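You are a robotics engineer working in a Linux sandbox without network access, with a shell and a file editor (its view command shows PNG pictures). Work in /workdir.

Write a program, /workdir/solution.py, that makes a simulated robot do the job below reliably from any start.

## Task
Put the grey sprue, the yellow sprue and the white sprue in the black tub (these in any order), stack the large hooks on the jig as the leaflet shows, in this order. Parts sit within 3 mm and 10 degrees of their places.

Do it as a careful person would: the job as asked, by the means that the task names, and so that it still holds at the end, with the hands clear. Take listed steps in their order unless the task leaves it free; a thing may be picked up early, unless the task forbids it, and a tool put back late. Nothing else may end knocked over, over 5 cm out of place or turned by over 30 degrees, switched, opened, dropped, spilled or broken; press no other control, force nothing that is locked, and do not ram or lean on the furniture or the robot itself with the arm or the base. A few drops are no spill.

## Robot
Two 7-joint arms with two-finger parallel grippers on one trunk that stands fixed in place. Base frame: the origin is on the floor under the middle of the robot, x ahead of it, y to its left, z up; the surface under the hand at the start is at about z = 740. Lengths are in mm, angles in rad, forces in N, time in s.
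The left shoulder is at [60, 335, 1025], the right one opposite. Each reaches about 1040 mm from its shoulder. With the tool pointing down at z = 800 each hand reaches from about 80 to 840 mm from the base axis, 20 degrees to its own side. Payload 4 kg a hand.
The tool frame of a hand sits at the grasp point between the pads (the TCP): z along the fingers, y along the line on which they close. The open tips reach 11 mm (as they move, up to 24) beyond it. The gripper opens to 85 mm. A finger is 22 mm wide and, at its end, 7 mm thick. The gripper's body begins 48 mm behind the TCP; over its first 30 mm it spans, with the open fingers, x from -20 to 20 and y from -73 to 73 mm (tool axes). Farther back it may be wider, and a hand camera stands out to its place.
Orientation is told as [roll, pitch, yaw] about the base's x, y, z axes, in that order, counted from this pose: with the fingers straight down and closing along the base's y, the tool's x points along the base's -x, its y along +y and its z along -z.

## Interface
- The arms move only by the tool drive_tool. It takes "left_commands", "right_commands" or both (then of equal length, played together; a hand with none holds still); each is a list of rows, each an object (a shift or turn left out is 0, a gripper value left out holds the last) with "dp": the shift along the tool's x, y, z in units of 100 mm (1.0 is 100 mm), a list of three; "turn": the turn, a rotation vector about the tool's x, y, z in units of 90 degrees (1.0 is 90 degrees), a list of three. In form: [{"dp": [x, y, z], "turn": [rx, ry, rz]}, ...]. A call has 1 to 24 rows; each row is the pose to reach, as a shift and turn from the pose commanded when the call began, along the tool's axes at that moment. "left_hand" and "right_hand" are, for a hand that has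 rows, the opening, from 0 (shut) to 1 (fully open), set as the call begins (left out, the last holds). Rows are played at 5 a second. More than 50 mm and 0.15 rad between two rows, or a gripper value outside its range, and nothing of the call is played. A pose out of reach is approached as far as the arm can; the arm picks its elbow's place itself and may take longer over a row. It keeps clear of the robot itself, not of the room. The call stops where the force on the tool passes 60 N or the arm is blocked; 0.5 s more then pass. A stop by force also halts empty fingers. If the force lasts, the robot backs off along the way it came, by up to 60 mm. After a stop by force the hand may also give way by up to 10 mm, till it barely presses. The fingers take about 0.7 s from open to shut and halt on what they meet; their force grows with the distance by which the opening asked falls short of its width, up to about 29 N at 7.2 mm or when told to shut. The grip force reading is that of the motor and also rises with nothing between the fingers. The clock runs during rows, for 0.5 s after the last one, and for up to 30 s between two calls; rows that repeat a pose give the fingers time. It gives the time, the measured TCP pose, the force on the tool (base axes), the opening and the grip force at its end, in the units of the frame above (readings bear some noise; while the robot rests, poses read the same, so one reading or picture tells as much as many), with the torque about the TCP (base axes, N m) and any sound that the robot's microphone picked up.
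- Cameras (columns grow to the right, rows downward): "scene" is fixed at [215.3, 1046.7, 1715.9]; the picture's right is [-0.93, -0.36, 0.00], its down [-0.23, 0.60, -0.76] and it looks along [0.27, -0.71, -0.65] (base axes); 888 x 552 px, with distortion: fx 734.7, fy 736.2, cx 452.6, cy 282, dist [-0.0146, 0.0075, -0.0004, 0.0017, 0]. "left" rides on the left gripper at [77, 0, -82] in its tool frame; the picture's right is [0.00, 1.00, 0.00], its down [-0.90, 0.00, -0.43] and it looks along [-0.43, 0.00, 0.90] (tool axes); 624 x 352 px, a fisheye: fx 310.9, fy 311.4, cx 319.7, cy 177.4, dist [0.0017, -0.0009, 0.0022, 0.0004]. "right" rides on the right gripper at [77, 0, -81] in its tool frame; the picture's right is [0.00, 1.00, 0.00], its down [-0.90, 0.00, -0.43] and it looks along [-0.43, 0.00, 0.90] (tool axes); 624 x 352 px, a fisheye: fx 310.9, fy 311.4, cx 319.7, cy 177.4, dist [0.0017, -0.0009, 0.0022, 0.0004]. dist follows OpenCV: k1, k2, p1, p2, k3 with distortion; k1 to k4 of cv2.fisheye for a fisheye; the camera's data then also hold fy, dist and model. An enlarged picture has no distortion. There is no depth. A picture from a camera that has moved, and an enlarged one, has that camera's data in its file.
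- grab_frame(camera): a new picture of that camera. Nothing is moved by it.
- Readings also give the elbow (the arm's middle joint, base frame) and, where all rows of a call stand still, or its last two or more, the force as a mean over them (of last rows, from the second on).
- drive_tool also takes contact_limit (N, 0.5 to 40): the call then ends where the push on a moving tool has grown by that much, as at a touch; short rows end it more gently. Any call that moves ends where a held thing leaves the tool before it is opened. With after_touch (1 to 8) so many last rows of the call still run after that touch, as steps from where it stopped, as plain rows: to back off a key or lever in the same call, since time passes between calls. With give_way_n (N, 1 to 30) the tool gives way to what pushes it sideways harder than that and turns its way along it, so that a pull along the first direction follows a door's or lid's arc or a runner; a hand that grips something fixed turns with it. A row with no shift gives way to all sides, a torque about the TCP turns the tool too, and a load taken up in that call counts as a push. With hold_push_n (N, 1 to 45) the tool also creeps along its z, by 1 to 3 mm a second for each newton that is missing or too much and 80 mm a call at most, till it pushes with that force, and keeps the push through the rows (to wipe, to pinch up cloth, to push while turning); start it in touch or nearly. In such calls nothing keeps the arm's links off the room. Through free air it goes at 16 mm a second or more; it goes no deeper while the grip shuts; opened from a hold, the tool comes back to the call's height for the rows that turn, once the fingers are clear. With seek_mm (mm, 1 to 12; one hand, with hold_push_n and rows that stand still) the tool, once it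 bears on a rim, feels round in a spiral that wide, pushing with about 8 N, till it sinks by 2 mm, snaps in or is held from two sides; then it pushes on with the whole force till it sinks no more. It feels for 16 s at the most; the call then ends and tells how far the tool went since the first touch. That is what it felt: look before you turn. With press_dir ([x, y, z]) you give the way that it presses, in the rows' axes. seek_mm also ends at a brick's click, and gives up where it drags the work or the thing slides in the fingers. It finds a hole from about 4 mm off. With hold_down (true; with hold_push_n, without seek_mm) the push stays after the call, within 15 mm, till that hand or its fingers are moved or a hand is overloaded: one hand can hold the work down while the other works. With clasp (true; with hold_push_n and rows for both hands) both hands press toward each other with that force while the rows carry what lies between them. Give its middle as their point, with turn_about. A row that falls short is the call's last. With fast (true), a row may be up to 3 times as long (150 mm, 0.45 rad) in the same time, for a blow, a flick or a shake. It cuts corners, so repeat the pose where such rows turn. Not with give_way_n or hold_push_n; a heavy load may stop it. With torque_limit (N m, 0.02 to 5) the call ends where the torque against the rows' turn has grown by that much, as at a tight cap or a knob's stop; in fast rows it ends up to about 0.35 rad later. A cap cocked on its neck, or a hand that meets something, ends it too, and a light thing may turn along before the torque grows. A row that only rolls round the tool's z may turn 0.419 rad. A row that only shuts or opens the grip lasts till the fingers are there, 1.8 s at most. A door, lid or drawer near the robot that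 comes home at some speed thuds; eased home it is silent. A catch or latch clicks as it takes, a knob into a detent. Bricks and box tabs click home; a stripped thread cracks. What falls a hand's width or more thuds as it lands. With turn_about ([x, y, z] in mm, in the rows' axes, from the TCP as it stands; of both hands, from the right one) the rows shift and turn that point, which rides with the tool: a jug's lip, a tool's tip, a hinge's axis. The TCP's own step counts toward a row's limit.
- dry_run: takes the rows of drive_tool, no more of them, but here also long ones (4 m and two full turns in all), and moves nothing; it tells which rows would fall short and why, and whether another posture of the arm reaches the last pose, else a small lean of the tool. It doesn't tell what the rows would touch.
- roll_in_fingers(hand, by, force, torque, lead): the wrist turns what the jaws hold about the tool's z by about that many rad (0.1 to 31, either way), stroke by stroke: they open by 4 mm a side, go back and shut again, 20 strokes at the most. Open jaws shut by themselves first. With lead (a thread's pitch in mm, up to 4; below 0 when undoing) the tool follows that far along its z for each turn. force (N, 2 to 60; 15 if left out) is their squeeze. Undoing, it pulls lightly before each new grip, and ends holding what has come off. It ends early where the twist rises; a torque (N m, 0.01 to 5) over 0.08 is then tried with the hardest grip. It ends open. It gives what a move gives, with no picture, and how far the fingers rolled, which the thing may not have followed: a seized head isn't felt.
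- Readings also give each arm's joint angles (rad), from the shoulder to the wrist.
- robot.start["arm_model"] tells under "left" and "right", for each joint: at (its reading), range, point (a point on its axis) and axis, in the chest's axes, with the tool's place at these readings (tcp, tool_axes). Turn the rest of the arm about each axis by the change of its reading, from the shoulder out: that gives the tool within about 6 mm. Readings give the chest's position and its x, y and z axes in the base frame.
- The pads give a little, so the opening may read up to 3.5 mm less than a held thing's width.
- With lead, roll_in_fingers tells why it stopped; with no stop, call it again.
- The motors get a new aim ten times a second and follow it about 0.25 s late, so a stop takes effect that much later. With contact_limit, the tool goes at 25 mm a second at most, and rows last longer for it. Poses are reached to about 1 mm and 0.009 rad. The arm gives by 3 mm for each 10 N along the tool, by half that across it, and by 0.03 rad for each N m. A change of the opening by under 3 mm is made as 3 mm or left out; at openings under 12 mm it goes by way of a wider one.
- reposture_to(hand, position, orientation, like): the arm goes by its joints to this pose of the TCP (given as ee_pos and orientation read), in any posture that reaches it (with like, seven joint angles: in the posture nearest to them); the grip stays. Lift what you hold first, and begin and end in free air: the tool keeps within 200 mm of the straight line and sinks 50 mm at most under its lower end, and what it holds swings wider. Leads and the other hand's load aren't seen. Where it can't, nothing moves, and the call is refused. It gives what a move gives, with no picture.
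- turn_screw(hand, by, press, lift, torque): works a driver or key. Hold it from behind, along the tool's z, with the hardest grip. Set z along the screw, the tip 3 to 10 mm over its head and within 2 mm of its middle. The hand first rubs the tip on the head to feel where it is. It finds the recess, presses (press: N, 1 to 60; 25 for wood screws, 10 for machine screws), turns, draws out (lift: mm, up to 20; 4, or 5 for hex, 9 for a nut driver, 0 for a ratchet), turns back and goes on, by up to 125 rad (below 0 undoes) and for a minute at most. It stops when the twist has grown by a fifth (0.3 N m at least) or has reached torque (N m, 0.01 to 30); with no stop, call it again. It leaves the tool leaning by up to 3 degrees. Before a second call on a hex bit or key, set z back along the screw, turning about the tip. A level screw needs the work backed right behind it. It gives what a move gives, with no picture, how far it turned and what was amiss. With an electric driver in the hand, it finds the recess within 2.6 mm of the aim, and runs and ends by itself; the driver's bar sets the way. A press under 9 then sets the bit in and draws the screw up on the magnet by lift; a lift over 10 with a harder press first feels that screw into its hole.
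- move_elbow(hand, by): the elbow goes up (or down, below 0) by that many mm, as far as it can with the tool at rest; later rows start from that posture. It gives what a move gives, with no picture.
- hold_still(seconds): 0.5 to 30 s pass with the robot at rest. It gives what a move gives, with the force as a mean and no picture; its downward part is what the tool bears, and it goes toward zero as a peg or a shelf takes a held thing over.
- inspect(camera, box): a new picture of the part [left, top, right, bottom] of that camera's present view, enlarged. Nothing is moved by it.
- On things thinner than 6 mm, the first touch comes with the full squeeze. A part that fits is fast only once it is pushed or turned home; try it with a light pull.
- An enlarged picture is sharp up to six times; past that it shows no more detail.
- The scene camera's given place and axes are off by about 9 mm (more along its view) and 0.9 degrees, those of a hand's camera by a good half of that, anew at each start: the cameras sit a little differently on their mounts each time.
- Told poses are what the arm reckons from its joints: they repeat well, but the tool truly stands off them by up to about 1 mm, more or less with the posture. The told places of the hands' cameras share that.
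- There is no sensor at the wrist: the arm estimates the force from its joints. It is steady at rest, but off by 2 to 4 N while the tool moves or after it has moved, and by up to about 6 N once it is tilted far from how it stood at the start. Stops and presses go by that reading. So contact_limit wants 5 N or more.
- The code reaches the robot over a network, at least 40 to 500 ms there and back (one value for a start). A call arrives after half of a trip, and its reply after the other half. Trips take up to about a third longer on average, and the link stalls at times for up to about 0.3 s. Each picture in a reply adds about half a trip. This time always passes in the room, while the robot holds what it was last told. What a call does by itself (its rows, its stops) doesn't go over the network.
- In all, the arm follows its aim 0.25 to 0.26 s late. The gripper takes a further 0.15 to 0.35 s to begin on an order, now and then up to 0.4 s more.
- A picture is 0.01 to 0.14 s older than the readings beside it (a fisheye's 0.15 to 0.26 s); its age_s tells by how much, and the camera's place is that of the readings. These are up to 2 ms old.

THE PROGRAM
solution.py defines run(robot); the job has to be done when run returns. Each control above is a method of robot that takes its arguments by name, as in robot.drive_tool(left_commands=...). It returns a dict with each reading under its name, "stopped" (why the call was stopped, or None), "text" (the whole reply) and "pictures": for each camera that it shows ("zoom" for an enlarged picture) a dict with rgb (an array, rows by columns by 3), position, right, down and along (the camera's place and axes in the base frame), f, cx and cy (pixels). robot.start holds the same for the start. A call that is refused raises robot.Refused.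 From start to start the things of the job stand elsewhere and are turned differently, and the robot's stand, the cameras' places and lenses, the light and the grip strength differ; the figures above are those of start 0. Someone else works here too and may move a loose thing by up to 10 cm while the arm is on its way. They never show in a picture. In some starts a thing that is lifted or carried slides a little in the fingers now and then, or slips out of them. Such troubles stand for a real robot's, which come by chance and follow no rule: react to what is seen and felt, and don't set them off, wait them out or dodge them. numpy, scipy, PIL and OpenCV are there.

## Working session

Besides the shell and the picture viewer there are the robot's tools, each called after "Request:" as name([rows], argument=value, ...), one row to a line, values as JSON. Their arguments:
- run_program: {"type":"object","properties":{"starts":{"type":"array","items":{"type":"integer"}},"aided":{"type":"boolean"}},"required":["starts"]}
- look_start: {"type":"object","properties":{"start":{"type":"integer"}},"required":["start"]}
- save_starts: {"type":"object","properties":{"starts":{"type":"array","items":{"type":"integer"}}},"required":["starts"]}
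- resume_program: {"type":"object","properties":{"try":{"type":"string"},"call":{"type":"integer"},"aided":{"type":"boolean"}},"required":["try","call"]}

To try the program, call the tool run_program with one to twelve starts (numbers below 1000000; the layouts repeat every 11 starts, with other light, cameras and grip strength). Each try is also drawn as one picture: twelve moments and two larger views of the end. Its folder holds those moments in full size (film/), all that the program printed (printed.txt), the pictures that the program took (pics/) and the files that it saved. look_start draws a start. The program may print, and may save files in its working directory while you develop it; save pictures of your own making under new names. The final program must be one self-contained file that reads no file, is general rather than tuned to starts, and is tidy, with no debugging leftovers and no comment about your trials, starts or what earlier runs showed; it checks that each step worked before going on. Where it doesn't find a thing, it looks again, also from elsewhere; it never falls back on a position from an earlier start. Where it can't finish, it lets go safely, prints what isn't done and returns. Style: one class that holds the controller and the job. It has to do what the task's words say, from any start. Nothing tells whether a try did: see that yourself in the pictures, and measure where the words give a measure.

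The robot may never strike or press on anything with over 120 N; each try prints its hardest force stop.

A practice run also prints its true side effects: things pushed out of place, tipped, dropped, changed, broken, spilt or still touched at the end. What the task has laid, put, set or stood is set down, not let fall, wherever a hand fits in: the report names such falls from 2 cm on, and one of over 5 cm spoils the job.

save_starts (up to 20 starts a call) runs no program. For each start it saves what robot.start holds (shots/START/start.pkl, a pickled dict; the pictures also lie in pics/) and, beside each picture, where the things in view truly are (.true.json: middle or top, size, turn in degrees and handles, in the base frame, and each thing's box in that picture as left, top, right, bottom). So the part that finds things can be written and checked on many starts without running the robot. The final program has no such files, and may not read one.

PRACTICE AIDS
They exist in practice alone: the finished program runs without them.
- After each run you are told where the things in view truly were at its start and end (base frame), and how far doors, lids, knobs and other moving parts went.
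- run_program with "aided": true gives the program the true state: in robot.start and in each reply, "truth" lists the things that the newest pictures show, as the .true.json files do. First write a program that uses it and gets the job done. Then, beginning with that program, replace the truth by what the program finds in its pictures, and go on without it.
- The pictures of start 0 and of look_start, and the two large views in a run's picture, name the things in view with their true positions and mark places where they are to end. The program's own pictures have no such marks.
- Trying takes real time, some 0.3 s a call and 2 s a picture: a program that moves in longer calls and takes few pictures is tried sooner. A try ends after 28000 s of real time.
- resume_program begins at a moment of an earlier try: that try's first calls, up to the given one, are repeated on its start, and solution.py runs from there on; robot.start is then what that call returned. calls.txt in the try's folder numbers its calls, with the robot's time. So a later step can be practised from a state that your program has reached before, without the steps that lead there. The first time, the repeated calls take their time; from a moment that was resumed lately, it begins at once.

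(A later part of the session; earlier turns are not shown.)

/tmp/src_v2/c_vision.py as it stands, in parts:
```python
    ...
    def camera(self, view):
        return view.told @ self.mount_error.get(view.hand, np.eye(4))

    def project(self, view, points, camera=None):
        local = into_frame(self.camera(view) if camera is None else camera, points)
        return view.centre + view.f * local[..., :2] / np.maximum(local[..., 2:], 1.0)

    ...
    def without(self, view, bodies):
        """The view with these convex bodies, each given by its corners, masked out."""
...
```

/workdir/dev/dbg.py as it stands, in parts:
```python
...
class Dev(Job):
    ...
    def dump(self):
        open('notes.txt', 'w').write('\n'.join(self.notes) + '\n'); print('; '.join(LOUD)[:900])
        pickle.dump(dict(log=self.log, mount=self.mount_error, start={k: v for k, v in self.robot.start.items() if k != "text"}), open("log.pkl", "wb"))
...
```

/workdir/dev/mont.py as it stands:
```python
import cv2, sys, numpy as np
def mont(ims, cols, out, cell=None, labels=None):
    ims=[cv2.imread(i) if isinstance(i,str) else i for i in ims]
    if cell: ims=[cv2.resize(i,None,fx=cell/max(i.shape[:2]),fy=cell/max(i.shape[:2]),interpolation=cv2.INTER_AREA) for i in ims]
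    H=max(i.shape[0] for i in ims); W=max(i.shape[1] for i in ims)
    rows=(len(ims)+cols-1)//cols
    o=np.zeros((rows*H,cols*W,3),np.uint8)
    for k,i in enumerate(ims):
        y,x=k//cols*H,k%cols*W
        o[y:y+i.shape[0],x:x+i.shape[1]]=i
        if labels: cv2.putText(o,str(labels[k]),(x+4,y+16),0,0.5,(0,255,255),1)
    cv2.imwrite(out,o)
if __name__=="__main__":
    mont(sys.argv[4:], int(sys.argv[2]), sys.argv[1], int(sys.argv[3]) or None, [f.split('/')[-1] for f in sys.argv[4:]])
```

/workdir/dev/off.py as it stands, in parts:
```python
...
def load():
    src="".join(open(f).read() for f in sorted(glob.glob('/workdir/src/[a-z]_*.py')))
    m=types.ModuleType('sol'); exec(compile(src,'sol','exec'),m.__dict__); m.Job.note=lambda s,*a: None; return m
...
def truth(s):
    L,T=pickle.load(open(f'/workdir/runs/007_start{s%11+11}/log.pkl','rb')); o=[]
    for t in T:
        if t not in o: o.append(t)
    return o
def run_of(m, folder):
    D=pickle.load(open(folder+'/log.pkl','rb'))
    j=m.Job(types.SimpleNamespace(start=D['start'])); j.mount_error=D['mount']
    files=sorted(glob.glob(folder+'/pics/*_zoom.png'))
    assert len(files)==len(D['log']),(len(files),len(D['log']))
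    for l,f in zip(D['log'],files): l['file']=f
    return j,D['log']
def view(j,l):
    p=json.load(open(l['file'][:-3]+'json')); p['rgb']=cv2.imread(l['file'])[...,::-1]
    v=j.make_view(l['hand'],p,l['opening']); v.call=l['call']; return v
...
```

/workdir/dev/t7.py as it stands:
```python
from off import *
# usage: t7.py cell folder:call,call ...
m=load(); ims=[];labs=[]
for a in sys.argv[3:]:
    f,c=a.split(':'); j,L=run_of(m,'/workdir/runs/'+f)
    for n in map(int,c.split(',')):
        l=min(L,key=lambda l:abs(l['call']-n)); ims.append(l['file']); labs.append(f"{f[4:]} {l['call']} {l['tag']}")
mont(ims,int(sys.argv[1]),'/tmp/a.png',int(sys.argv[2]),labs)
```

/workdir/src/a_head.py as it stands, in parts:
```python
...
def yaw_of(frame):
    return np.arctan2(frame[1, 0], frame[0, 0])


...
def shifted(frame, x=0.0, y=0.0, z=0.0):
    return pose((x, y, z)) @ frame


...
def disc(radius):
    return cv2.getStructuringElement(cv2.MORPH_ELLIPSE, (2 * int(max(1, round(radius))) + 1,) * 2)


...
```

Request:
run_program(starts=[28,29,30,31,32,34], aided=true)

```text
start 28: the program ran to its end; ended at 266 s after 120 calls; force stops 0; side effects: none; picture: runs/017_start28/film.png
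truly, at the start (base frame, mm): grey sprue middle [596.0, 79.0, 751.0], turned -148.0 degrees; black tub top [748.0, -209.0, 744.0], turned -91.0 degrees; yellow sprue middle [583.0, 142.0, 751.0], turned -126.0 degrees; white sprue middle [694.0, 90.0, 751.0], turned -4.0 degrees; counting jig middle [401.0, 188.0, 762.0], turned -92.0 degrees; large hook middle [581.0, 444.0, 753.0], turned -119.0 degrees; large hook middle [551.0, 363.0, 753.0], turned 179.0 degrees; large hook middle [526.0, 295.0, 753.0], turned 88.0 degrees; large hook middle [623.0, 262.0, 753.0], turned -105.0 degrees; large hook middle [631.0, 354.0, 753.0], turned 75.0 degrees; large hook middle [535.0, -9.0, 753.0], turned -20.0 degrees; large hook middle [524.0, -91.0, 753.0], turned -12.0 degrees; large hook middle [516.0, -175.0, 753.0], turned -29.0 degrees; large hook middle [607.0, -30.0, 753.0], turned 152.0 degrees; large hook middle [608.0, -100.0, 753.0], turned 1.0 degrees; cooling board middle [562.0, -103.0, 746.0], turned -97.0 degrees
truly, at the end (base frame, mm): grey sprue middle [417.0, 177.0, 765.0], turned -142.0 degrees; black tub top [748.0, -209.0, 744.0], turned -91.0 degrees; yellow sprue middle [394.0, 197.0, 765.0], turned -163.0 degrees; white sprue middle [587.0, 362.0, 754.0], turned -104.0 degrees; counting jig middle [401.0, 188.0, 762.0], turned -92.0 degrees; large hook middle [581.0, 444.0, 753.0], turned -119.0 degrees; large hook middle [551.0, 363.0, 753.0], turned 179.0 degrees; large hook middle [526.0, 295.0, 753.0], turned 88.0 degrees; large hook middle [623.0, 262.0, 753.0], turned -105.0 degrees; large hook middle [633.0, 357.0, 753.0], turned 68.0 degrees; large hook middle [535.0, -9.0, 753.0], turned -20.0 degrees; large hook middle [524.0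, -91.0, 753.0], turned -12.0 degrees; large hook middle [516.0, -175.0, 753.0], turned -29.0 degrees; large hook middle [607.0, -30.0, 753.0], turned 152.0 degrees; large hook middle [608.0, -100.0, 753.0], turned 1.0 degrees; cooling board middle [596.0, 360.0, 746.0], turned -105.0 degrees
cpu 31 calls 120 time 265.0
[58 t142] DROP wh [587. 362. 754.] 94; [77 t177] DROP gr [416. 177. 765.] 94; [96 t215] DROP ye [394. 197. 765.] 0

start 29: the program ran to its end; ended at 255 s after 120 calls; force stops 0; side effects: none; picture: runs/017_start29/film.png
truly, at the start (base frame, mm): grey sprue middle [671.0, 362.0, 751.0], turned -69.0 degrees; black tub top [697.0, -136.0, 744.0], turned 117.0 degrees; yellow sprue middle [520.0, -63.0, 751.0], turned 41.0 degrees; white sprue middle [722.0, 31.0, 751.0], turned 20.0 degrees; counting jig middle [449.0, 66.0, 762.0], turned -173.0 degrees; large hook middle [463.0, 358.0, 753.0], turned -113.0 degrees; large hook middle [441.0, 274.0, 753.0], turned -175.0 degrees; large hook middle [424.0, 204.0, 753.0], turned 95.0 degrees; large hook middle [524.0, 182.0, 753.0], turned -99.0 degrees; large hook middle [522.0, 275.0, 753.0], turned 82.0 degrees; large hook middle [414.0, -188.0, 753.0], turned 2.0 degrees; large hook middle [434.0, -267.0, 753.0], turned 10.0 degrees; large hook middle [458.0, -349.0, 753.0], turned -7.0 degrees; large hook middle [488.0, -181.0, 753.0], turned 173.0 degrees; large hook middle [515.0, -245.0, 753.0], turned 23.0 degrees; cooling board middle [487.0, 276.0, 746.0], turned -99.0 degrees
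truly, at the end (base frame, mm): grey sprue middle [474.0, 41.0, 765.0], turned -86.0 degrees; black tub top [697.0, -136.0, 744.0], turned 117.0 degrees; yellow sprue middle [510.0, -331.0, 756.0], turned 44.0 degrees; white sprue middle [470.0, 277.0, 754.0], turned 89.0 degrees; counting jig middle [449.0, 66.0, 762.0], turned -173.0 degrees; large hook middle [463.0, 358.0, 753.0], turned -113.0 degrees; large hook middle [441.0, 275.0, 753.0], turned -176.0 degrees; large hook middle [424.0, 204.0, 753.0], turned 95.0 degrees; large hook middle [524.0, 182.0, 753.0], turned -99.0 degrees; large hook middle [523.0, 275.0, 753.0], turned 81.0 degrees; large hook middle [414.0, -188.0, 753.0], turned 2.0 degrees; large hook middle [434.0, -267.0, 753.0], turned 10.0 degrees; large hook middle [458.0, -349.0, 753.0], turned -7.0 degrees; large hook middle [488.0, -181.0, 753.0], turned 173.0 degrees; large hook middle [515.0, -245.0, 753.0], turned 23.0 degrees; tub middle [697.0, -136.0, 760.0], turned 117.0 degrees
cpu 29 calls 120 time 254.6
[57 t130] DROP wh [470. 277. 754.] 94; [76 t167] DROP gr [474.  41. 765.] 94; [96 t207] DROP ye [ 510. -331.  756.] 108

start 30: the program ran to its end; ended at 228 s after 100 calls; force stops 0; side effects: none; picture: runs/017_start30/film.png
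truly, at the start (base frame, mm): grey sprue middle [769.0, 384.0, 751.0], turned -125.0 degrees; black tub top [781.0, -158.0, 744.0], turned -102.0 degrees; yellow sprue middle [789.0, 288.0, 751.0], turned 101.0 degrees; white sprue middle [464.0, 439.0, 751.0], turned 119.0 degrees; counting jig middle [759.0, 113.0, 762.0], turned 94.0 degrees; large hook middle [588.0, 467.0, 753.0], turned -104.0 degrees; large hook middle [580.0, 381.0, 753.0], turned -166.0 degrees; large hook middle [574.0, 308.0, 753.0], turned 103.0 degrees; large hook middle [676.0, 303.0, 753.0], turned -90.0 degrees; large hook middle [660.0, 394.0, 753.0], turned 91.0 degrees; large hook middle [571.0, -25.0, 753.0], turned -13.0 degrees; large hook middle [569.0, -108.0, 753.0], turned -6.0 degrees; large hook middle [571.0, -192.0, 753.0], turned -22.0 degrees; large hook middle [644.0, -38.0, 753.0], turned 158.0 degrees; large hook middle [654.0, -107.0, 753.0], turned 8.0 degrees; cooling board middle [608.0, -115.0, 746.0], turned -90.0 degrees
truly, at the end (base frame, mm): grey sprue middle [632.0, 326.0, 755.0], turned -38.0 degrees; black tub top [781.0, -158.0, 744.0], turned -102.0 degrees; yellow sprue middle [642.0, 469.0, 754.0], turned 81.0 degrees; white sprue middle [464.0, 439.0, 751.0], turned 119.0 degrees; counting jig middle [759.0, 113.0, 762.0], turned 94.0 degrees; large hook middle [588.0, 467.0, 753.0], turned -104.0 degrees; large hook middle [580.0, 381.0, 753.0], turned -166.0 degrees; large hook middle [574.0, 308.0, 753.0], turned 103.0 degrees; large hook middle [676.0, 303.0, 753.0], turned -90.0 degrees; large hook middle [660.0, 394.0, 753.0], turned 91.0 degrees; large hook middle [571.0, -25.0, 753.0], turned -13.0 degrees; large hook middle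 [569.0, -108.0, 753.0], turned -6.0 degrees; large hook middle [571.0, -192.0, 753.0], turned -22.0 degrees; large hook middle [644.0, -38.0, 753.0], turned 158.0 degrees; large hook middle [654.0, -107.0, 753.0], turned 8.0 degrees; cooling board middle [625.0, 390.0, 746.0], turned -90.0 degrees
cpu 30 calls 100 time 227.3
[57 t136] DROP gr [632. 326. 755.] 94; [76 t174] DROP ye [642. 469. 754.] 94

start 31: the program ran to its end; ended at 205 s after 101 calls; force stops 0; side effects: none; picture: runs/017_start31/film.png
truly, at the start (base frame, mm): grey sprue middle [756.0, 42.0, 751.0], turned -92.0 degrees; black tub top [794.0, -125.0, 744.0], turned -81.0 degrees; yellow sprue middle [505.0, 257.0, 751.0], turned -178.0 degrees; white sprue middle [500.0, 556.0, 751.0], turned 153.0 degrees; counting jig middle [549.0, 90.0, 762.0], turned 129.0 degrees; large hook middle [643.0, 483.0, 753.0], turned -100.0 degrees; large hook middle [640.0, 397.0, 753.0], turned -162.0 degrees; large hook middle [638.0, 325.0, 753.0], turned 107.0 degrees; large hook middle [741.0, 325.0, 753.0], turned -86.0 degrees; large hook middle [719.0, 415.0, 753.0], turned 94.0 degrees; large hook middle [552.0, -82.0, 753.0], turned -12.0 degrees; large hook middle [553.0, -165.0, 753.0], turned -4.0 degrees; large hook middle [556.0, -249.0, 753.0], turned -21.0 degrees; large hook middle [626.0, -93.0, 753.0], turned 160.0 degrees; large hook middle [637.0, -162.0, 753.0], turned 9.0 degrees; cooling board middle [591.0, -171.0, 746.0], turned -89.0 degrees
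truly, at the end (base frame, mm): grey sprue middle [682.0, 323.0, 755.0], turned -76.0 degrees; black tub top [794.0, -125.0, 744.0], turned -81.0 degrees; yellow sprue middle [423.0, 251.0, 751.0], turned 177.0 degrees; white sprue middle [484.0, 537.0, 750.0], turned 135.0 degrees; counting jig middle [549.0, 90.0, 762.0], turned 129.0 degrees; large hook middle [643.0, 483.0, 753.0], turned -100.0 degrees; large hook middle [640.0, 397.0, 753.0], turned -162.0 degrees; large hook middle [638.0, 324.0, 753.0], turned 107.0 degrees; large hook middle [741.0, 325.0, 753.0], turned -86.0 degrees; large hook middle [719.0, 415.0, 753.0], turned 94.0 degrees; large hook middle [552.0, -82.0, 753.0], turned -12.0 degrees; large hook middle [553.0, -165.0, 753.0], turned -4.0 degrees; large hook middle [556.0, -249.0, 753.0], turned -21.0 degrees; large hook middle [626.0, -93.0, 753.0], turned 160.0 degrees; large hook middle [637.0, -162.0, 753.0], turned 9.0 degrees; cooling board middle [684.0, 409.0, 746.0], turned -86.0 degrees
cpu 29 calls 101 time 204.4
[57 t123] DROP gr [682. 323. 755.] 94; [71 t147] PICK FAILED 0.3; [80] STOP : the held thing left the tool; the commanded p

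start 32: the program ran to its end; ended at 257 s after 121 calls; force stops 0; side effects: none; picture: runs/017_start32/film.png
truly, at the start (base frame, mm): grey sprue middle [429.0, -188.0, 751.0], turned 92.0 degrees; black tub top [885.0, -262.0, 744.0], turned -62.0 degrees; yellow sprue middle [419.0, -92.0, 751.0], turned -39.0 degrees; white sprue middle [544.0, 63.0, 751.0], turned 61.0 degrees; counting jig middle [691.0, -21.0, 762.0], turned -121.0 degrees; large hook middle [485.0, 310.0, 753.0], turned -95.0 degrees; large hook middle [491.0, 225.0, 753.0], turned -156.0 degrees; large hook middle [496.0, 152.0, 753.0], turned 113.0 degrees; large hook middle [598.0, 163.0, 753.0], turned -81.0 degrees; large hook middle [568.0, 250.0, 753.0], turned 100.0 degrees; large hook middle [583.0, -205.0, 753.0], turned -13.0 degrees; large hook middle [582.0, -287.0, 753.0], turned -5.0 degrees; large hook middle [584.0, -372.0, 753.0], turned -22.0 degrees; large hook middle [657.0, -217.0, 753.0], turned 159.0 degrees; large hook middle [666.0, -287.0, 753.0], turned 8.0 degrees; cooling board middle [534.0, 240.0, 746.0], turned -81.0 degrees
truly, at the end (base frame, mm): grey sprue middle [596.0, -357.0, 749.0], turned 170.0 degrees; black tub top [885.0, -262.0, 744.0], turned -62.0 degrees; yellow sprue middle [654.0, -50.0, 765.0], turned -86.0 degrees; white sprue middle [436.0, 225.0, 750.0], turned -163.0 degrees; counting jig middle [691.0, -21.0, 762.0], turned -121.0 degrees; large hook middle [485.0, 310.0, 753.0], turned -95.0 degrees; large hook middle [491.0, 225.0, 753.0], turned -157.0 degrees; large hook middle [496.0, 152.0, 753.0], turned 113.0 degrees; large hook middle [598.0, 163.0, 753.0], turned -81.0 degrees;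 large hook middle [568.0, 250.0, 753.0], turned 100.0 degrees; large hook middle [583.0, -205.0, 753.0], turned -13.0 degrees; large hook middle [582.0, -287.0, 753.0], turned -5.0 degrees; large hook middle [582.0, -373.0, 753.0], turned -20.0 degrees; large hook middle [657.0, -217.0, 753.0], turned 159.0 degrees; large hook middle [666.0, -287.0, 753.0], turned 8.0 degrees; cooling board middle [620.0, -295.0, 746.0], turned -90.0 degrees
cpu 31 calls 121 time 256.8
[58 t134] DROP wh [436. 225. 750.] 95; [74] right hand out of reach, approached as far as the arm can: r; [78 t176] DROP ye [654. -50. 765.] 0; [97 t211] DROP gr [ 596. -357.  749.] 141

start 34: the program ran to its end; ended at 259 s after 122 calls; force stops 0; side effects: none; picture: runs/017_start34/film.png
truly, at the start (base frame, mm): grey sprue middle [415.0, 98.0, 751.0], turned 39.0 degrees; black tub top [774.0, -239.0, 744.0], turned -92.0 degrees; yellow sprue middle [537.0, -7.0, 751.0], turned -112.0 degrees; white sprue middle [713.0, 354.0, 751.0], turned 3.0 degrees; counting jig middle [673.0, 6.0, 762.0], turned 124.0 degrees; large hook middle [509.0, 342.0, 753.0], turned -103.0 degrees; large hook middle [503.0, 256.0, 753.0], turned -165.0 degrees; large hook middle [498.0, 184.0, 753.0], turned 104.0 degrees; large hook middle [600.0, 180.0, 753.0], turned -89.0 degrees; large hook middle [583.0, 270.0, 753.0], turned 91.0 degrees; large hook middle [444.0, -120.0, 753.0], turned -43.0 degrees; large hook middle [403.0, -191.0, 753.0], turned -35.0 degrees; large hook middle [362.0, -265.0, 753.0], turned -52.0 degrees; large hook middle [502.0, -168.0, 753.0], turned 129.0 degrees; large hook middle [476.0, -232.0, 753.0], turned -22.0 degrees; cooling board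 middle [547.0, 266.0, 746.0], turned -89.0 degrees
truly, at the end (base frame, mm): grey sprue middle [550.0, 219.0, 747.0], turned -145.0 degrees; black tub top [774.0, -239.0, 744.0], turned -92.0 degrees; yellow sprue middle [663.0, 17.0, 765.0], turned -109.0 degrees; white sprue middle [480.0, 310.0, 755.0], turned 1.0 degrees; counting jig middle [673.0, 6.0, 762.0], turned 124.0 degrees; large hook middle [509.0, 342.0, 753.0], turned -103.0 degrees; large hook middle [503.0, 256.0, 753.0], turned -165.0 degrees; large hook middle [498.0, 184.0, 753.0], turned 104.0 degrees; large hook middle [600.0, 180.0, 753.0], turned -89.0 degrees; large hook middle [583.0, 270.0, 753.0], turned 91.0 degrees; large hook middle [444.0, -120.0, 753.0], turned -43.0 degrees; large hook middle [403.0, -191.0, 753.0], turned -35.0 degrees; large hook middle [362.0, -265.0, 753.0], turned -52.0 degrees; large hook middle [502.0, -168.0, 753.0], turned 129.0 degrees; large hook middle [476.0, -232.0, 753.0], turned -22.0 degrees; cooling board middle [547.0, 266.0, 746.0], turned -89.0 degrees
cpu 30 calls 122 time 258.4
[57 t127] DROP wh [480. 310. 755.] 103; [73] right hand out of reach, approached as far as the arm can: r; [77 t167] DROP ye [663.  17. 765.] 0; [97 t209] DROP gr [550. 219. 747.] 133
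```

```bash
cd /workdir/dev && python3 t7.py 6 266 017_start28:60,62,79,81,98,100 017_start29:59,61,78,80,98,100 017_start32:60,62,80,82,99,101 017_start34:59,61,79,81,99,101 017_start30:59,61,78,80 017_start31:59,61
```

```text
(no output)
```

View /tmp/a.png

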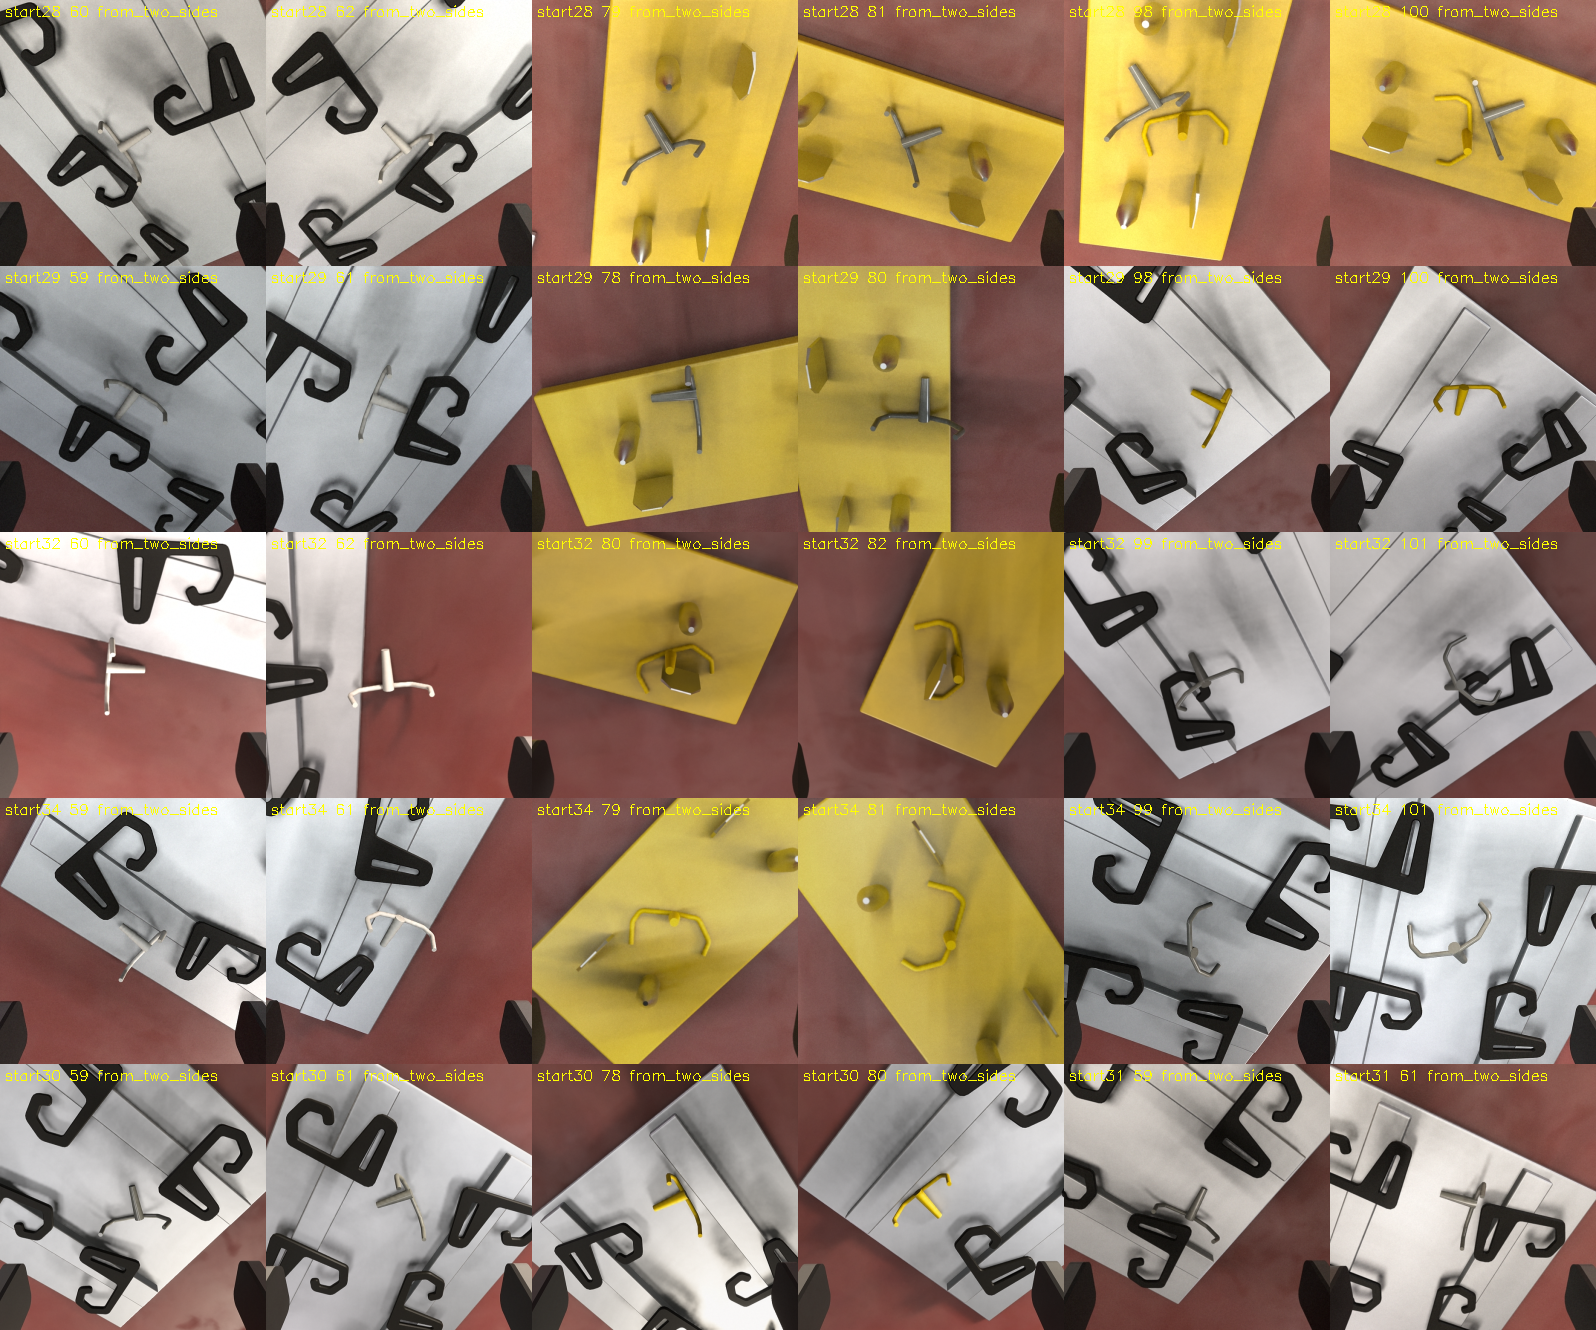

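```bash
cd /workdir/dev && cat > data_sprue.py <<'E'
from off import *
# builds /tmp/sprue_sets.pkl : close pairs, wide pairs and tub views with truth
m=load(); sets=[]
for r in sorted(glob.glob('/workdir/runs/017_*')+glob.glob('/workdir/runs/014_*')+['/workdir/runs/013_start3']):
    j,L=run_of(m,r); k=0
    while k<len(L):
        l=L[k]
        sp=[t for t in l['truth'] if 'sprue' in t['name']]
        if l['tag']=='inspect_tub':
            tub=l['things']['tub'][0].frame
            sets.append(dict(run=r,idx=[k],kind='tub',at=tub[:3,3],truth=[t for t in sp if np.linalg.norm(t['centre'][:2]-tub[:2,3])<80]))
        if l['tag']=='from_two_sides' and k+1<len(L) and L[k+1]['tag']=='from_two_sides' and L[k+1]['call']-l['call']<=3 and not sum(l['stacked']):
            vs=[json.load(open(x['file'][:-3]+'json')) for x in L[k:k+2]]
            A=sum(np.eye(3)-np.outer(v['along'],v['along']) for v in vs); b=sum((np.eye(3)-np.outer(v['along'],v['along']))@v['position'] for v in vs)
            v=vs[0]; p=np.array(v['position'])+np.array(v['along'])*(v['position'][2]-748)/-v['along'][2]
            c=np.array([312-v['cx'],312-v['cy']])/v['f']; d=np.array(v['along'])+c[0]*np.array(v['right'])+c[1]*np.array(v['down'])
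            p=np.array(v['position'])+d*(v['position'][2]-748)/-d[2]
            close=v['f']>520
            sets.append(dict(run=r,idx=[k,k+1],kind='close' if close else 'wide',at=p,truth=[t for t in sp if np.abs(t['centre'][:2]-p[:2]).max()<(50 if close else 100)],f=v['f']))
            k+=1
        k+=1
pickle.dump(sets,open('/tmp/sprue_sets.pkl','wb'))
import collections; print(collections.Counter((s['kind'],len(s['truth'])) for s in sets))
print([round(s['f']) for s in sets if 'f' in s][:30])
E
python3 data_sprue.py
cat > w1.py <<'E'
from off import *
from scipy.spatial import ConvexHull
from scipy.spatial.transform import Rotation
from scipy import optimize
m=load(); from types import SimpleNamespace as Record
unit,pose,turned,into_base,level=m.unit,m.pose,m.turned,m.into_base,m.level
RUNNER=np.array([(-19.8,-17.4),(-20.5,-6),(-16.3,0.3),(0,2),(12.5,-0.3),(20.2,-10.1),(18.3,-18)])
def wire():
    rods=[((*a,1.5),(*b,1.5),1.4) for a,b in zip(RUNNER,RUNNER[1:])]+[((0,0,4),(0,0,22),2.4)]
    rows=[]
    for a,b,r in rods:
        a,b=np.array(a,float),np.array(b,float); n=int(round(np.linalg.norm(b-a)/3.5))
        rows+=[(*(a+(b-a)*(k+.5)/n),*unit(b-a),r) for k in range(n)]
    rows=np.array(rows); return Record(points=rows[:,:3],along=rows[:,3:6],radii=rows[:,6])
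W=wire()
def rests():
    # attitudes: rolls about x + lying on corners
    out=[]
    for tilt,way in ((0,0),(94,0),(110,0),(135,180),(105,50),(105,-50)):
        R=turned(np.radians(tilt)*np.array([-np.cos(np.radians(way)),-np.sin(np.radians(way)),0]))
        for yaw in np.radians(np.arange(0,360,12)):
            Q=turned((0,0,yaw))@R; P=W.points@Q.T
            out.append(pose((-P[:,0].mean(),-P[:,1].mean(),-(P[:,2]-W.radii).min()),Q))
    return out
RESTS=rests()
N=8; PX=1.5
def wire_maps(j,view,at,P):
    per=view.f/np.linalg.norm(j.camera(view)[:3,3]-at); s=PX/per
    rgb=cv2.resize(view.rgb,None,fx=s,fy=s,interpolation=cv2.INTER_AREA if s<1 else cv2.INTER_LINEAR)
    free=cv2.erode(cv2.resize(view.free,rgb.shape[1::-1],interpolation=cv2.INTER_NEAREST),m.disc(2))
    r,g,b=cv2.split(np.log(rgb+15)); C=cv2.merge([(r+g+b)/3,P['c1']*(r-g),P['c2']*(g-b)])
    y,x=np.mgrid[-9:10,-9:10]/PX
    maps=[]
    for k in range(N):
        a=np.pi*k/N; u=x*np.cos(a)+y*np.sin(a); v=-x*np.sin(a)+y*np.cos(a)
        def strip(o,sg=P['sg']):
            K=np.exp(-u**2/(2*P['sl']**2)-(v-o)**2/(2*sg**2)); return cv2.filter2D(C,-1,K/K.sum())
        nrm=lambda A:np.sqrt((A*A).sum(-1))
        two=[]
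        for rad in (1.4,2.4):
            c=strip(0,rad/2); l,rr=strip(-rad-P['fl']),strip(rad+P['fl'])
            if P['mode']==0: e=np.minimum(nrm(c-l),nrm(c-rr))
            else:
                il,ir=strip(-rad+0.6),strip(rad-0.6)
                e=np.minimum(np.maximum(nrm(c-l),nrm(il-l)),np.maximum(nrm(c-rr),nrm(ir-rr)))
            e=np.maximum(e-P['asym']*nrm(l-rr),0)
            e=e**2/(e**2+P['t']**2)
            e=e-P['bg']*cv2.GaussianBlur(e,(0,0),5*PX)
            two.append(np.where(free>0,e,P['hid']).astype(np.float32))
        maps.append(two)
    return Record(**{**vars(view),'f':view.f*s,'centre':(view.centre+.5)*s-.5,'maps':np.array(maps),'free':free})
def dirs(j,w,frames,at):
    J=(j.project(w,at+np.eye(3))-j.project(w,at)); D=(W.along@np.transpose(np.array(frames)[...,:3,:3],(0,2,1)))@J
    return np.arctan2(D[...,1],D[...,0])*N/np.pi, np.minimum(1,np.linalg.norm(D,axis=-1)/PX+0.1)
from scipy import ndimage
THICK=(W.radii>2).astype(int)
def score(j,ws,F):
    S=[];Wt=[]
    for w in ws:
        a,wt=dirs(j,w,[F],F[:3,3]); a=a[0]%N; p=j.project(w,into_base(F,W.points))
        v=ndimage.map_coordinates(w.wrap,[a,THICK,p[:,1],p[:,0]],order=1); S.append(v); Wt.append(wt[0])
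    S,Wt=np.array(S),np.array(Wt); return (S*Wt).sum()/Wt.sum()
def search(j,views,at,half,P,zs=(740,744,754),top=6):
    ws=[wire_maps(j,v,at,P) for v in views]; cell=2.0
    for w in ws: w.wrap=np.concatenate([w.maps,w.maps[:1]])
    pad=14; n=int(half/cell)+pad; ax=np.arange(-n,n+1)*cell
    Z=np.arange(741,783,cell)
    G=np.stack(np.meshgrid(at[0]+ax,at[1]+ax,Z,indexing='ij'),-1).transpose(2,0,1,3)
    vol=[]
    for w in ws:
        p=np.clip(j.project(w,G),-9,9999).astype(np.float32).reshape(-1,len(ax),2)
        vol.append([[cv2.remap(cv2.dilate(M,m.disc(1)),p[...,0],p[...,1],cv2.INTER_LINEAR).reshape(G.shape[:-1]) for M in two] for two in w.maps])
    D=[dirs(j,w,RESTS,at) for w in ws]; zi=np.array([int((z-740)/cell) for z in zs]); L=len(ax)-2*pad; G0=[]
    for i,R in enumerate(RESTS):
        O=np.round((into_base(R,W.points)-(0,0,1))/cell).astype(int); S=np.zeros((len(zi),L,L),np.float32)
        for V,(a,wt) in zip(vol,D):
            for (x,y,z),b,t,q in zip(O,np.round(a[i]).astype(int)%N,THICK,wt[i]):
                S+=np.float32(q)*V[b][t][zi+z,pad+x:pad+x+L,pad+y:pad+y+L]
        S/=sum(wt[i].sum() for _,wt in D); z,x,y=np.unravel_index(S.argmax(),S.shape)
        G0.append((S.max(),m.shifted(R,at[0]+ax[x+pad],at[1]+ax[y+pad],zs[z])))
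    G0.sort(key=lambda g:-g[0]); out=[]
    for s,F in G0[:top]:
        c=into_base(F,W.points.mean(0))
        def mk(v): R=turned(v[3:]/15); return pose(c+v[:3]+R@(F[:3,3]-c),R@F[:3,:3])
        def cost(v):
            Fr=mk(v); low=(into_base(Fr,W.points)[:,2]-W.radii).min()
            return -score(j,ws,Fr)+0.01*max(0,739-low)+P['pri']*(v@v)
        r=optimize.minimize(cost,np.zeros(6),method='Nelder-Mead',options=dict(initial_simplex=np.vstack([np.zeros(6),1.5*np.eye(6)]),xatol=.15,fatol=.003))
        out.append((-r.fun,mk(r.x),s))
    return max(out,key=lambda o:o[0])
P0=dict(c1=1.5,c2=0.7,sg=0.5,sl=1.5,fl=1.0,mode=1,asym=0.0,t=0.06,bg=0.0,hid=0.15,pri=0.0003)
_c={}
def getset(s):
    if s['run'] not in _c: _c[s['run']]=run_of(m,s['run'])
    j,L=_c[s['run']]; l=L[s['idx'][0]]; j.things=l['things']; j.leaflet=l['leaflet']
    vs=[view(j,L[k]) for k in s['idx']]
    return j,vs,l
def hookmask(j,v):
    free=v.free.copy()
    for h in j.things['hook']:
        p=j.project(v,into_base(h.frame,np.pad(m.HOOK_OUTLINE,((0,0),(0,1)))))
        per=v.f/np.linalg.norm(j.camera(v)[:3,3]-h.frame[:3,3])
        if np.abs(p).max()<3000: cv2.fillPoly(free,[np.int32(p)],0); cv2.polylines(free,[np.int32(p)],True,0,max(1,int(4*per)))
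    return j.without(Record(**{**vars(v),'free':free}),[j.leaflet.corners])
def err(F,T):
    c=into_base(F,(0,-8,11)); tilt=np.degrees(np.arccos(F[2,2]))
    if not T: return None
    t=min(T,key=lambda t:np.linalg.norm(c-t['centre'])); return t['name'][:2],t['tilt'],round(float(np.linalg.norm(c-t['centre'])),1),round(tilt-t['tilt'])
if __name__=='__main__':
    sets=pickle.load(open('/tmp/sprue_sets.pkl','rb')); P=dict(P0,**eval(sys.argv[1])) ; ims=[]; o=[]
    t0=time.time()
    for s in sets:
        if s['kind']!='close' or '017' not in s['run'] or not s['truth'] or all(t['centre'][2]==751 and not t['tilt'] for t in s['truth']): continue
        j,vs,l=getset(s); vs=[hookmask(j,v) for v in vs]
        sc,F,s0=search(j,vs,s['at'],45,P)
        # second best with the first masked
        vs2=[j.without(v,[into_base(F,np.vstack([W.points+d for d in 3*np.vstack([np.eye(3),-np.eye(3)])]))]) for v in vs]
        sc2,F2,_=search(j,vs2,s['at'],45,P,top=2)
        o.append(f"{s['run'][-2:]}:{l['call']} {sc:.2f}/{sc2:.2f} {err(F,s['truth'])}")
    print(' | '.join(o),round(time.time()-t0))
E
python3 w1.py "{}" & python3 w1.py "dict(mode=0)" ; wait
```

```text
Counter({('close', 1): 50, ('wide', 1): 16, ('wide', 0): 13, ('tub', 1): 5, ('tub', 2): 5, ('tub', 3): 4, ('wide', 2): 1, ('close', 2): 1, ('close', 0): 1})
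[795, 702, 685, 386, 276, 776, 688, 826, 306, 788, 825, 279, 277, 855, 806, 680, 295, 284, 953, 860, 306, 858, 681, 306, 746, 407, 306, 412, 409, 858]Traceback (most recent call last):
  File "/workdir/dev/w1.py", line 115, in <module>
    sc,F,s0=search(j,vs,s['at'],45,P)
            ~~~~~~^^^^^^^^^^^^^^^^^^^
  File "/workdir/dev/w1.py", line 78, in search
    S+=np.float32(q)*V[b][t][zi+z,pad+x:pad+x+L,pad+y:pad+y+L]
                     ~~~~~~~^^^^^^^^^^^^^^^^^^^^^^^^^^^^^^^^^^
IndexError: index 22 is out of bounds for axis 0 with size 21
Traceback (most recent call last):
  File "/workdir/dev/w1.py", line 115, in <module>
    sc,F,s0=search(j,vs,s['at'],45,P)
            ~~~~~~^^^^^^^^^^^^^^^^^^^
  File "/workdir/dev/w1.py", line 78, in search
    S+=np.float32(q)*V[b][t][zi+z,pad+x:pad+x+L,pad+y:pad+y+L]
                     ~~~~~~~^^^^^^^^^^^^^^^^^^^^^^^^^^^^^^^^^^
IndexError: index 22 is out of bounds for axis 0 with size 21
```

```bash
cd /workdir/dev && sed -i 's/np.arange(741,783,cell)/np.arange(741,791,cell)/' w1.py && export OMP_NUM_THREADS=1 && (python3 w1.py "{}" > /tmp/o1 & python3 w1.py "dict(mode=0)" > /tmp/o2; wait); cat /tmp/o1 /tmp/o2
```

```text
Traceback (most recent call last):
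  File "/workdir/dev/w1.py", line 115, in <module>
    sc,F,s0=search(j,vs,s['at'],45,P)
            ~~~~~~^^^^^^^^^^^^^^^^^^^
  File "/workdir/dev/w1.py", line 78, in search
    S+=np.float32(q)*V[b][t][zi+z,pad+x:pad+x+L,pad+y:pad+y+L]
                     ~~~~~~~^^^^^^^^^^^^^^^^^^^^^^^^^^^^^^^^^^
IndexError: index 25 is out of bounds for axis 0 with size 25
Traceback (most recent call last):
  File "/workdir/dev/w1.py", line 115, in <module>
    sc,F,s0=search(j,vs,s['at'],45,P)
            ~~~~~~^^^^^^^^^^^^^^^^^^^
  File "/workdir/dev/w1.py", line 78, in search
    S+=np.float32(q)*V[b][t][zi+z,pad+x:pad+x+L,pad+y:pad+y+L]
                     ~~~~~~~^^^^^^^^^^^^^^^^^^^^^^^^^^^^^^^^^^
IndexError: index 25 is out of bounds for axis 0 with size 25
```

```bash
cd /workdir/dev && python3 - <<'E'
import numpy as np
from scipy.spatial import ConvexHull
from w1 import *
ball=unit(np.random.default_rng(0).normal(size=(400,3)))
P=np.vstack([np.r_[v,1.5]+1.4*ball for v in RUNNER]+[[(3*np.cos(a),3*np.sin(a),z) for a in np.arange(0,6.28,.2) for z in (0,)],[(2*np.cos(a),2*np.sin(a),22) for a in np.arange(0,6.28,.2)]])
com=(W.points*W.radii[:,None]**2).sum(0)/(W.radii**2).sum(); print(com)
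D=unit(np.random.default_rng(1).normal(size=(40000,3))); h=((P-com)@D.T).max(0)
from scipy.spatial import cKDTree
T=cKDTree(D)
for i in np.argsort(h)[:20000]:
    if h[i]<=h[T.query_ball_point(D[i],0.15)].min(): print(D[i].round(2),h[i].round(1),np.degrees(np.arccos(-D[i][2])).round())
E
```

```text
[-0.26229412 -2.32173529  6.37058824]
[-0.08  0.99  0.07] 5.3 94.0
[0.14 0.99 0.07] 5.4 94.0
[ 0.01  0.02 -1.  ] 6.5 1.0
[-0.01 -0.76  0.65] 9.9 131.0
```

```bash
cd /workdir/dev && sed -i 's/((0,0),(94,0),(110,0),(135,180),(105,50),(105,-50))/((0,0),(94,0),(116,0),(131,180))/' w1.py && export OMP_NUM_THREADS=1 && (python3 w1.py "{}" > /tmp/o1 & python3 w1.py "dict(mode=0)" > /tmp/o2; wait); cat /tmp/o1 /tmp/o2
```

```text
28:60 0.85/0.74 ('wh', 94, 3.5, 1) | 28:79 0.94/0.77 ('gr', 94, 1.5, 1) | 28:98 0.98/0.93 ('ye', 0, 0.7, 3) | 29:59 0.87/0.81 ('wh', 94, 3.8, 1) | 29:78 0.92/0.79 ('gr', 94, 0.6, 2) | 29:98 0.99/0.79 ('ye', 108, 2.5, 5) | 30:59 0.91/0.71 ('gr', 94, 1.3, 1) | 30:78 0.99/0.79 ('ye', 94, 1.8, 3) | 31:59 0.92/0.83 ('gr', 94, 1.0, 0) | 32:60 0.96/0.71 ('wh', 95, 1.5, -2) | 32:80 0.98/0.70 ('ye', 0, 1.9, 5) | 32:99 0.68/0.63 ('gr', 141, 16.8, -10) | 34:59 0.87/0.71 ('wh', 103, 1.3, 3) | 34:79 0.98/0.76 ('ye', 0, 0.8, 3) | 34:99 0.88/0.56 ('gr', 133, 1.0, -4) 42
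28:60 0.78/0.69 ('wh', 94, 3.6, 3) | 28:79 0.93/0.77 ('gr', 94, 1.4, 1) | 28:98 0.97/0.92 ('ye', 0, 1.5, 5) | 29:59 0.83/0.78 ('wh', 94, 2.9, 1) | 29:78 0.91/0.78 ('gr', 94, 0.7, -1) | 29:98 0.98/0.78 ('ye', 108, 1.8, 4) | 30:59 0.86/0.71 ('gr', 94, 3.3, -7) | 30:78 0.99/0.79 ('ye', 94, 1.7, 2) | 31:59 0.90/0.82 ('gr', 94, 0.9, -2) | 32:60 0.95/0.69 ('wh', 95, 1.1, -2) | 32:80 0.97/0.70 ('ye', 0, 1.9, 6) | 32:99 0.66/0.63 ('gr', 141, 16.8, -11) | 34:59 0.82/0.65 ('wh', 103, 11.6, 3) | 34:79 0.98/0.76 ('ye', 0, 0.7, 1) | 34:99 0.84/0.55 ('gr', 133, 0.7, -3) 28
```

```bash
cd /workdir/dev && cat > w2.py <<'E'
from w1 import *
import w1
corners=m.corners
def clutter(j,l):
    B=[]
    for b in j.things['board']:
        F=level(*b.frame[:2,3],0,m.yaw_of(b.frame))
        for y in (-51.5,-33.5,33.5,51.5): B.append(into_base(F,corners((-121,y-1,743),(121,y+1,752))))
    t=[t for t in l['truth'] if t['name']=='counting jig'] or [t for t in truth(l['s']) if t['name']=='counting jig']
    F=level(*j.things['jig'][0].frame[:2,3],0,np.radians(t[0]['yaw']))
    for st in m.STATIONS:
        for p in (m.BLADE,m.PIN):
            c=np.add(st,p.at); B.append(into_base(F,corners((*(c-p.half),754),(*(c+p.half),754+p.height-2))))
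    for tub in j.things['tub']:
        F=level(*tub.frame[:2,3],0,m.yaw_of(tub.frame))
        for s in (-1,1):
            B.append(into_base(F,corners((s*74-3,-57,740),(s*74+3,57,780)))); B.append(into_base(F,corners((-77,s*54-3,740),(77,s*54+3,780))))
    return B
def erase(j,vs,F):
    out=[]
    for v in vs:
        free=v.free.copy(); per=v.f/np.linalg.norm(j.camera(v)[:3,3]-F[:3,3])
        for p,r in zip(j.project(v,into_base(F,W.points)),W.radii): cv2.circle(free,tuple(map(int,p)),int((r+2)*per),0,-1)
        out.append(Record(**{**vars(v),'free':free}))
    return out
def prep(s):
    j,vs,l=getset(s); l['s']=int(s['run'].split('start')[1])
    return j,[j.without(hookmask(j,v),clutter(j,l)) for v in vs],l
if __name__=='__main__':
    sets=pickle.load(open('/tmp/sprue_sets.pkl','rb')); kind=sys.argv[1]
    for arg in sys.argv[2:]:
        P=dict(P0,**eval(arg)); T=[];Fa=[];bad=[]; t0=time.time()
        for s in sets:
            if s['kind']!=kind or kind!='tub' and ('017' not in s['run'] or not s['truth'] or all(t['centre'][2]==751 and not t['tilt'] for t in s['truth'])): continue
            j,vs,l=prep(s); left=list(s['truth'])
            for k in range(len(left)+1):
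                sc,F,s0=search(j,vs,s['at'],dict(close=45,wide=100,tub=65)[kind],P,top=5 if left else 2,**(dict(zs=(744,)) if kind=='tub' else {}))
                e=err(F,left)
                if e and e[2]<(8 if kind!='tub' else 12): T.append(sc); left=[t for t in left if t['name'][:2]!=e[0]]
                else:
                    Fa.append(sc)
                    if left: bad.append(f"{s['run'][-2:]}:{l['call']}{left[0]['name'][:2]}")
                    break
                vs=erase(j,vs,F)
        print(arg,'true',np.sort(T)[:7].round(2),len(T),'false',np.sort(Fa)[::-1][:5].round(2),bad,round(time.time()-t0),flush=True)
E
export OMP_NUM_THREADS=1; (python3 w2.py close "{}" "dict(bg=0.7)" "dict(asym=0.3)" "dict(t=0.1)" "dict(hid=0.3,bg=0.5)" > /tmp/o1 & python3 w2.py close "dict(t=0.04,bg=0.7)" "dict(sl=2.2)" "dict(asym=0.5,t=0.04)" "dict(fl=0.7,sg=0.4)" "dict(c1=2.5,c2=1.5,t=0.08)" > /tmp/o2; wait); cat /tmp/o1 /tmp/o2
```

```text
{} true [0.61 0.85 0.87 0.88 0.88 0.91 0.92] 15 false [0.83 0.79 0.77 0.76 0.71] ['34:59wh'] 41
dict(bg=0.7) true [0.5  0.52 0.53 0.55 0.55 0.56 0.57] 14 false [0.6  0.56 0.54 0.51 0.48] ['32:99gr', '34:59wh'] 40
dict(asym=0.3) true [0.52 0.68 0.71 0.77 0.77 0.77 0.78] 16 false [0.59 0.57 0.48 0.4  0.4 ] [] 44
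dict(t=0.1) true [0.52 0.72 0.74 0.77 0.82 0.85 0.85] 15 false [0.72 0.71 0.7  0.65 0.63] ['34:59wh'] 42
dict(hid=0.3,bg=0.5) true [0.6  0.63 0.64 0.66 0.66 0.67 0.67] 14 false [0.64 0.64 0.62 0.59 0.57] ['32:99gr', '34:59wh'] 39
dict(t=0.04,bg=0.7) true [0.49 0.49 0.51 0.53 0.54 0.54 0.54] 13 false [0.58 0.56 0.54 0.5  0.5 ] ['32:80ye', '32:99gr', '34:59wh'] 38
dict(sl=2.2) true [0.84 0.85 0.87 0.88 0.9  0.92 0.93] 14 false [0.84 0.79 0.77 0.76 0.73] ['32:99gr', '34:59wh'] 40
dict(asym=0.5,t=0.04) true [0.52 0.66 0.72 0.76 0.77 0.8  0.8 ] 16 false [0.4  0.38 0.37 0.36 0.34] [] 43
dict(fl=0.7,sg=0.4) true [0.6  0.84 0.85 0.85 0.87 0.91 0.91] 15 false [0.82 0.78 0.75 0.74 0.71] ['34:59wh'] 42
dict(c1=2.5,c2=1.5,t=0.08) true [0.8  0.82 0.86 0.88 0.88 0.89 0.94] 14 false [0.82 0.8  0.79 0.78 0.71] ['32:99gr', '34:59wh'] 39
```

```bash
cd /workdir/dev && export OMP_NUM_THREADS=1; (python3 w2.py close "dict(asym=0.7,t=0.03)" "dict(asym=0.5,t=0.04,mode=0)" "dict(asym=0.6,t=0.03,sl=2,mode=0)" > /tmp/o1; python3 w2.py tub "dict(asym=0.5,t=0.04)" "dict(asym=0.5,t=0.04,mode=0)" >> /tmp/o1 & python3 w2.py wide "dict(asym=0.5,t=0.04)" "dict(asym=0.5,t=0.04,mode=0)" > /tmp/o2; wait); cat /tmp/o1 /tmp/o2
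```

```text
Still running in the background as job /tmp/bash_jobs.1000/4d3e9d136ed2 (pid 3968).
```

```bash
cat /tmp/o1 /tmp/o2; free -m; ps aux | grep w2.py | head
```

```text
dict(asym=0.7,t=0.03) true [0.51 0.63 0.68 0.7  0.71 0.74 0.75] 16 false [0.4  0.36 0.36 0.25 0.24] [] 42
dict(asym=0.5,t=0.04,mode=0) true [0.47 0.61 0.62 0.7  0.7  0.71 0.72] 16 false [0.38 0.33 0.32 0.25 0.24] [] 27
dict(asym=0.6,t=0.03,sl=2,mode=0) true [0.5  0.55 0.65 0.66 0.69 0.7  0.73] 16 false [0.33 0.33 0.32 0.31 0.24] [] 27
dict(asym=0.5,t=0.04) true [0.57 0.64 0.68 0.72 0.84 0.85 0.85] 27 false [0.49 0.48 0.37 0.29 0.27] [] 104
dict(asym=0.5,t=0.04,mode=0) true [0.5  0.54 0.62 0.63 0.8  0.8  0.81] 27 false [0.46 0.45 0.32 0.28 0.27] [] 66
dict(asym=0.5,t=0.04) true [0.51 0.55 0.66 0.7  0.71 0.71 0.72] 16 false [0.33 0.33 0.29 0.25 0.24] [] 392
               total        used        free      shared  buff/cache   available
Mem:            3984         568        3208          13         434        3416
Swap:              0           0           0
agent     4099  0.0  0.0   4320  2640 ?        S    08:50   0:00 grep w2.py
```

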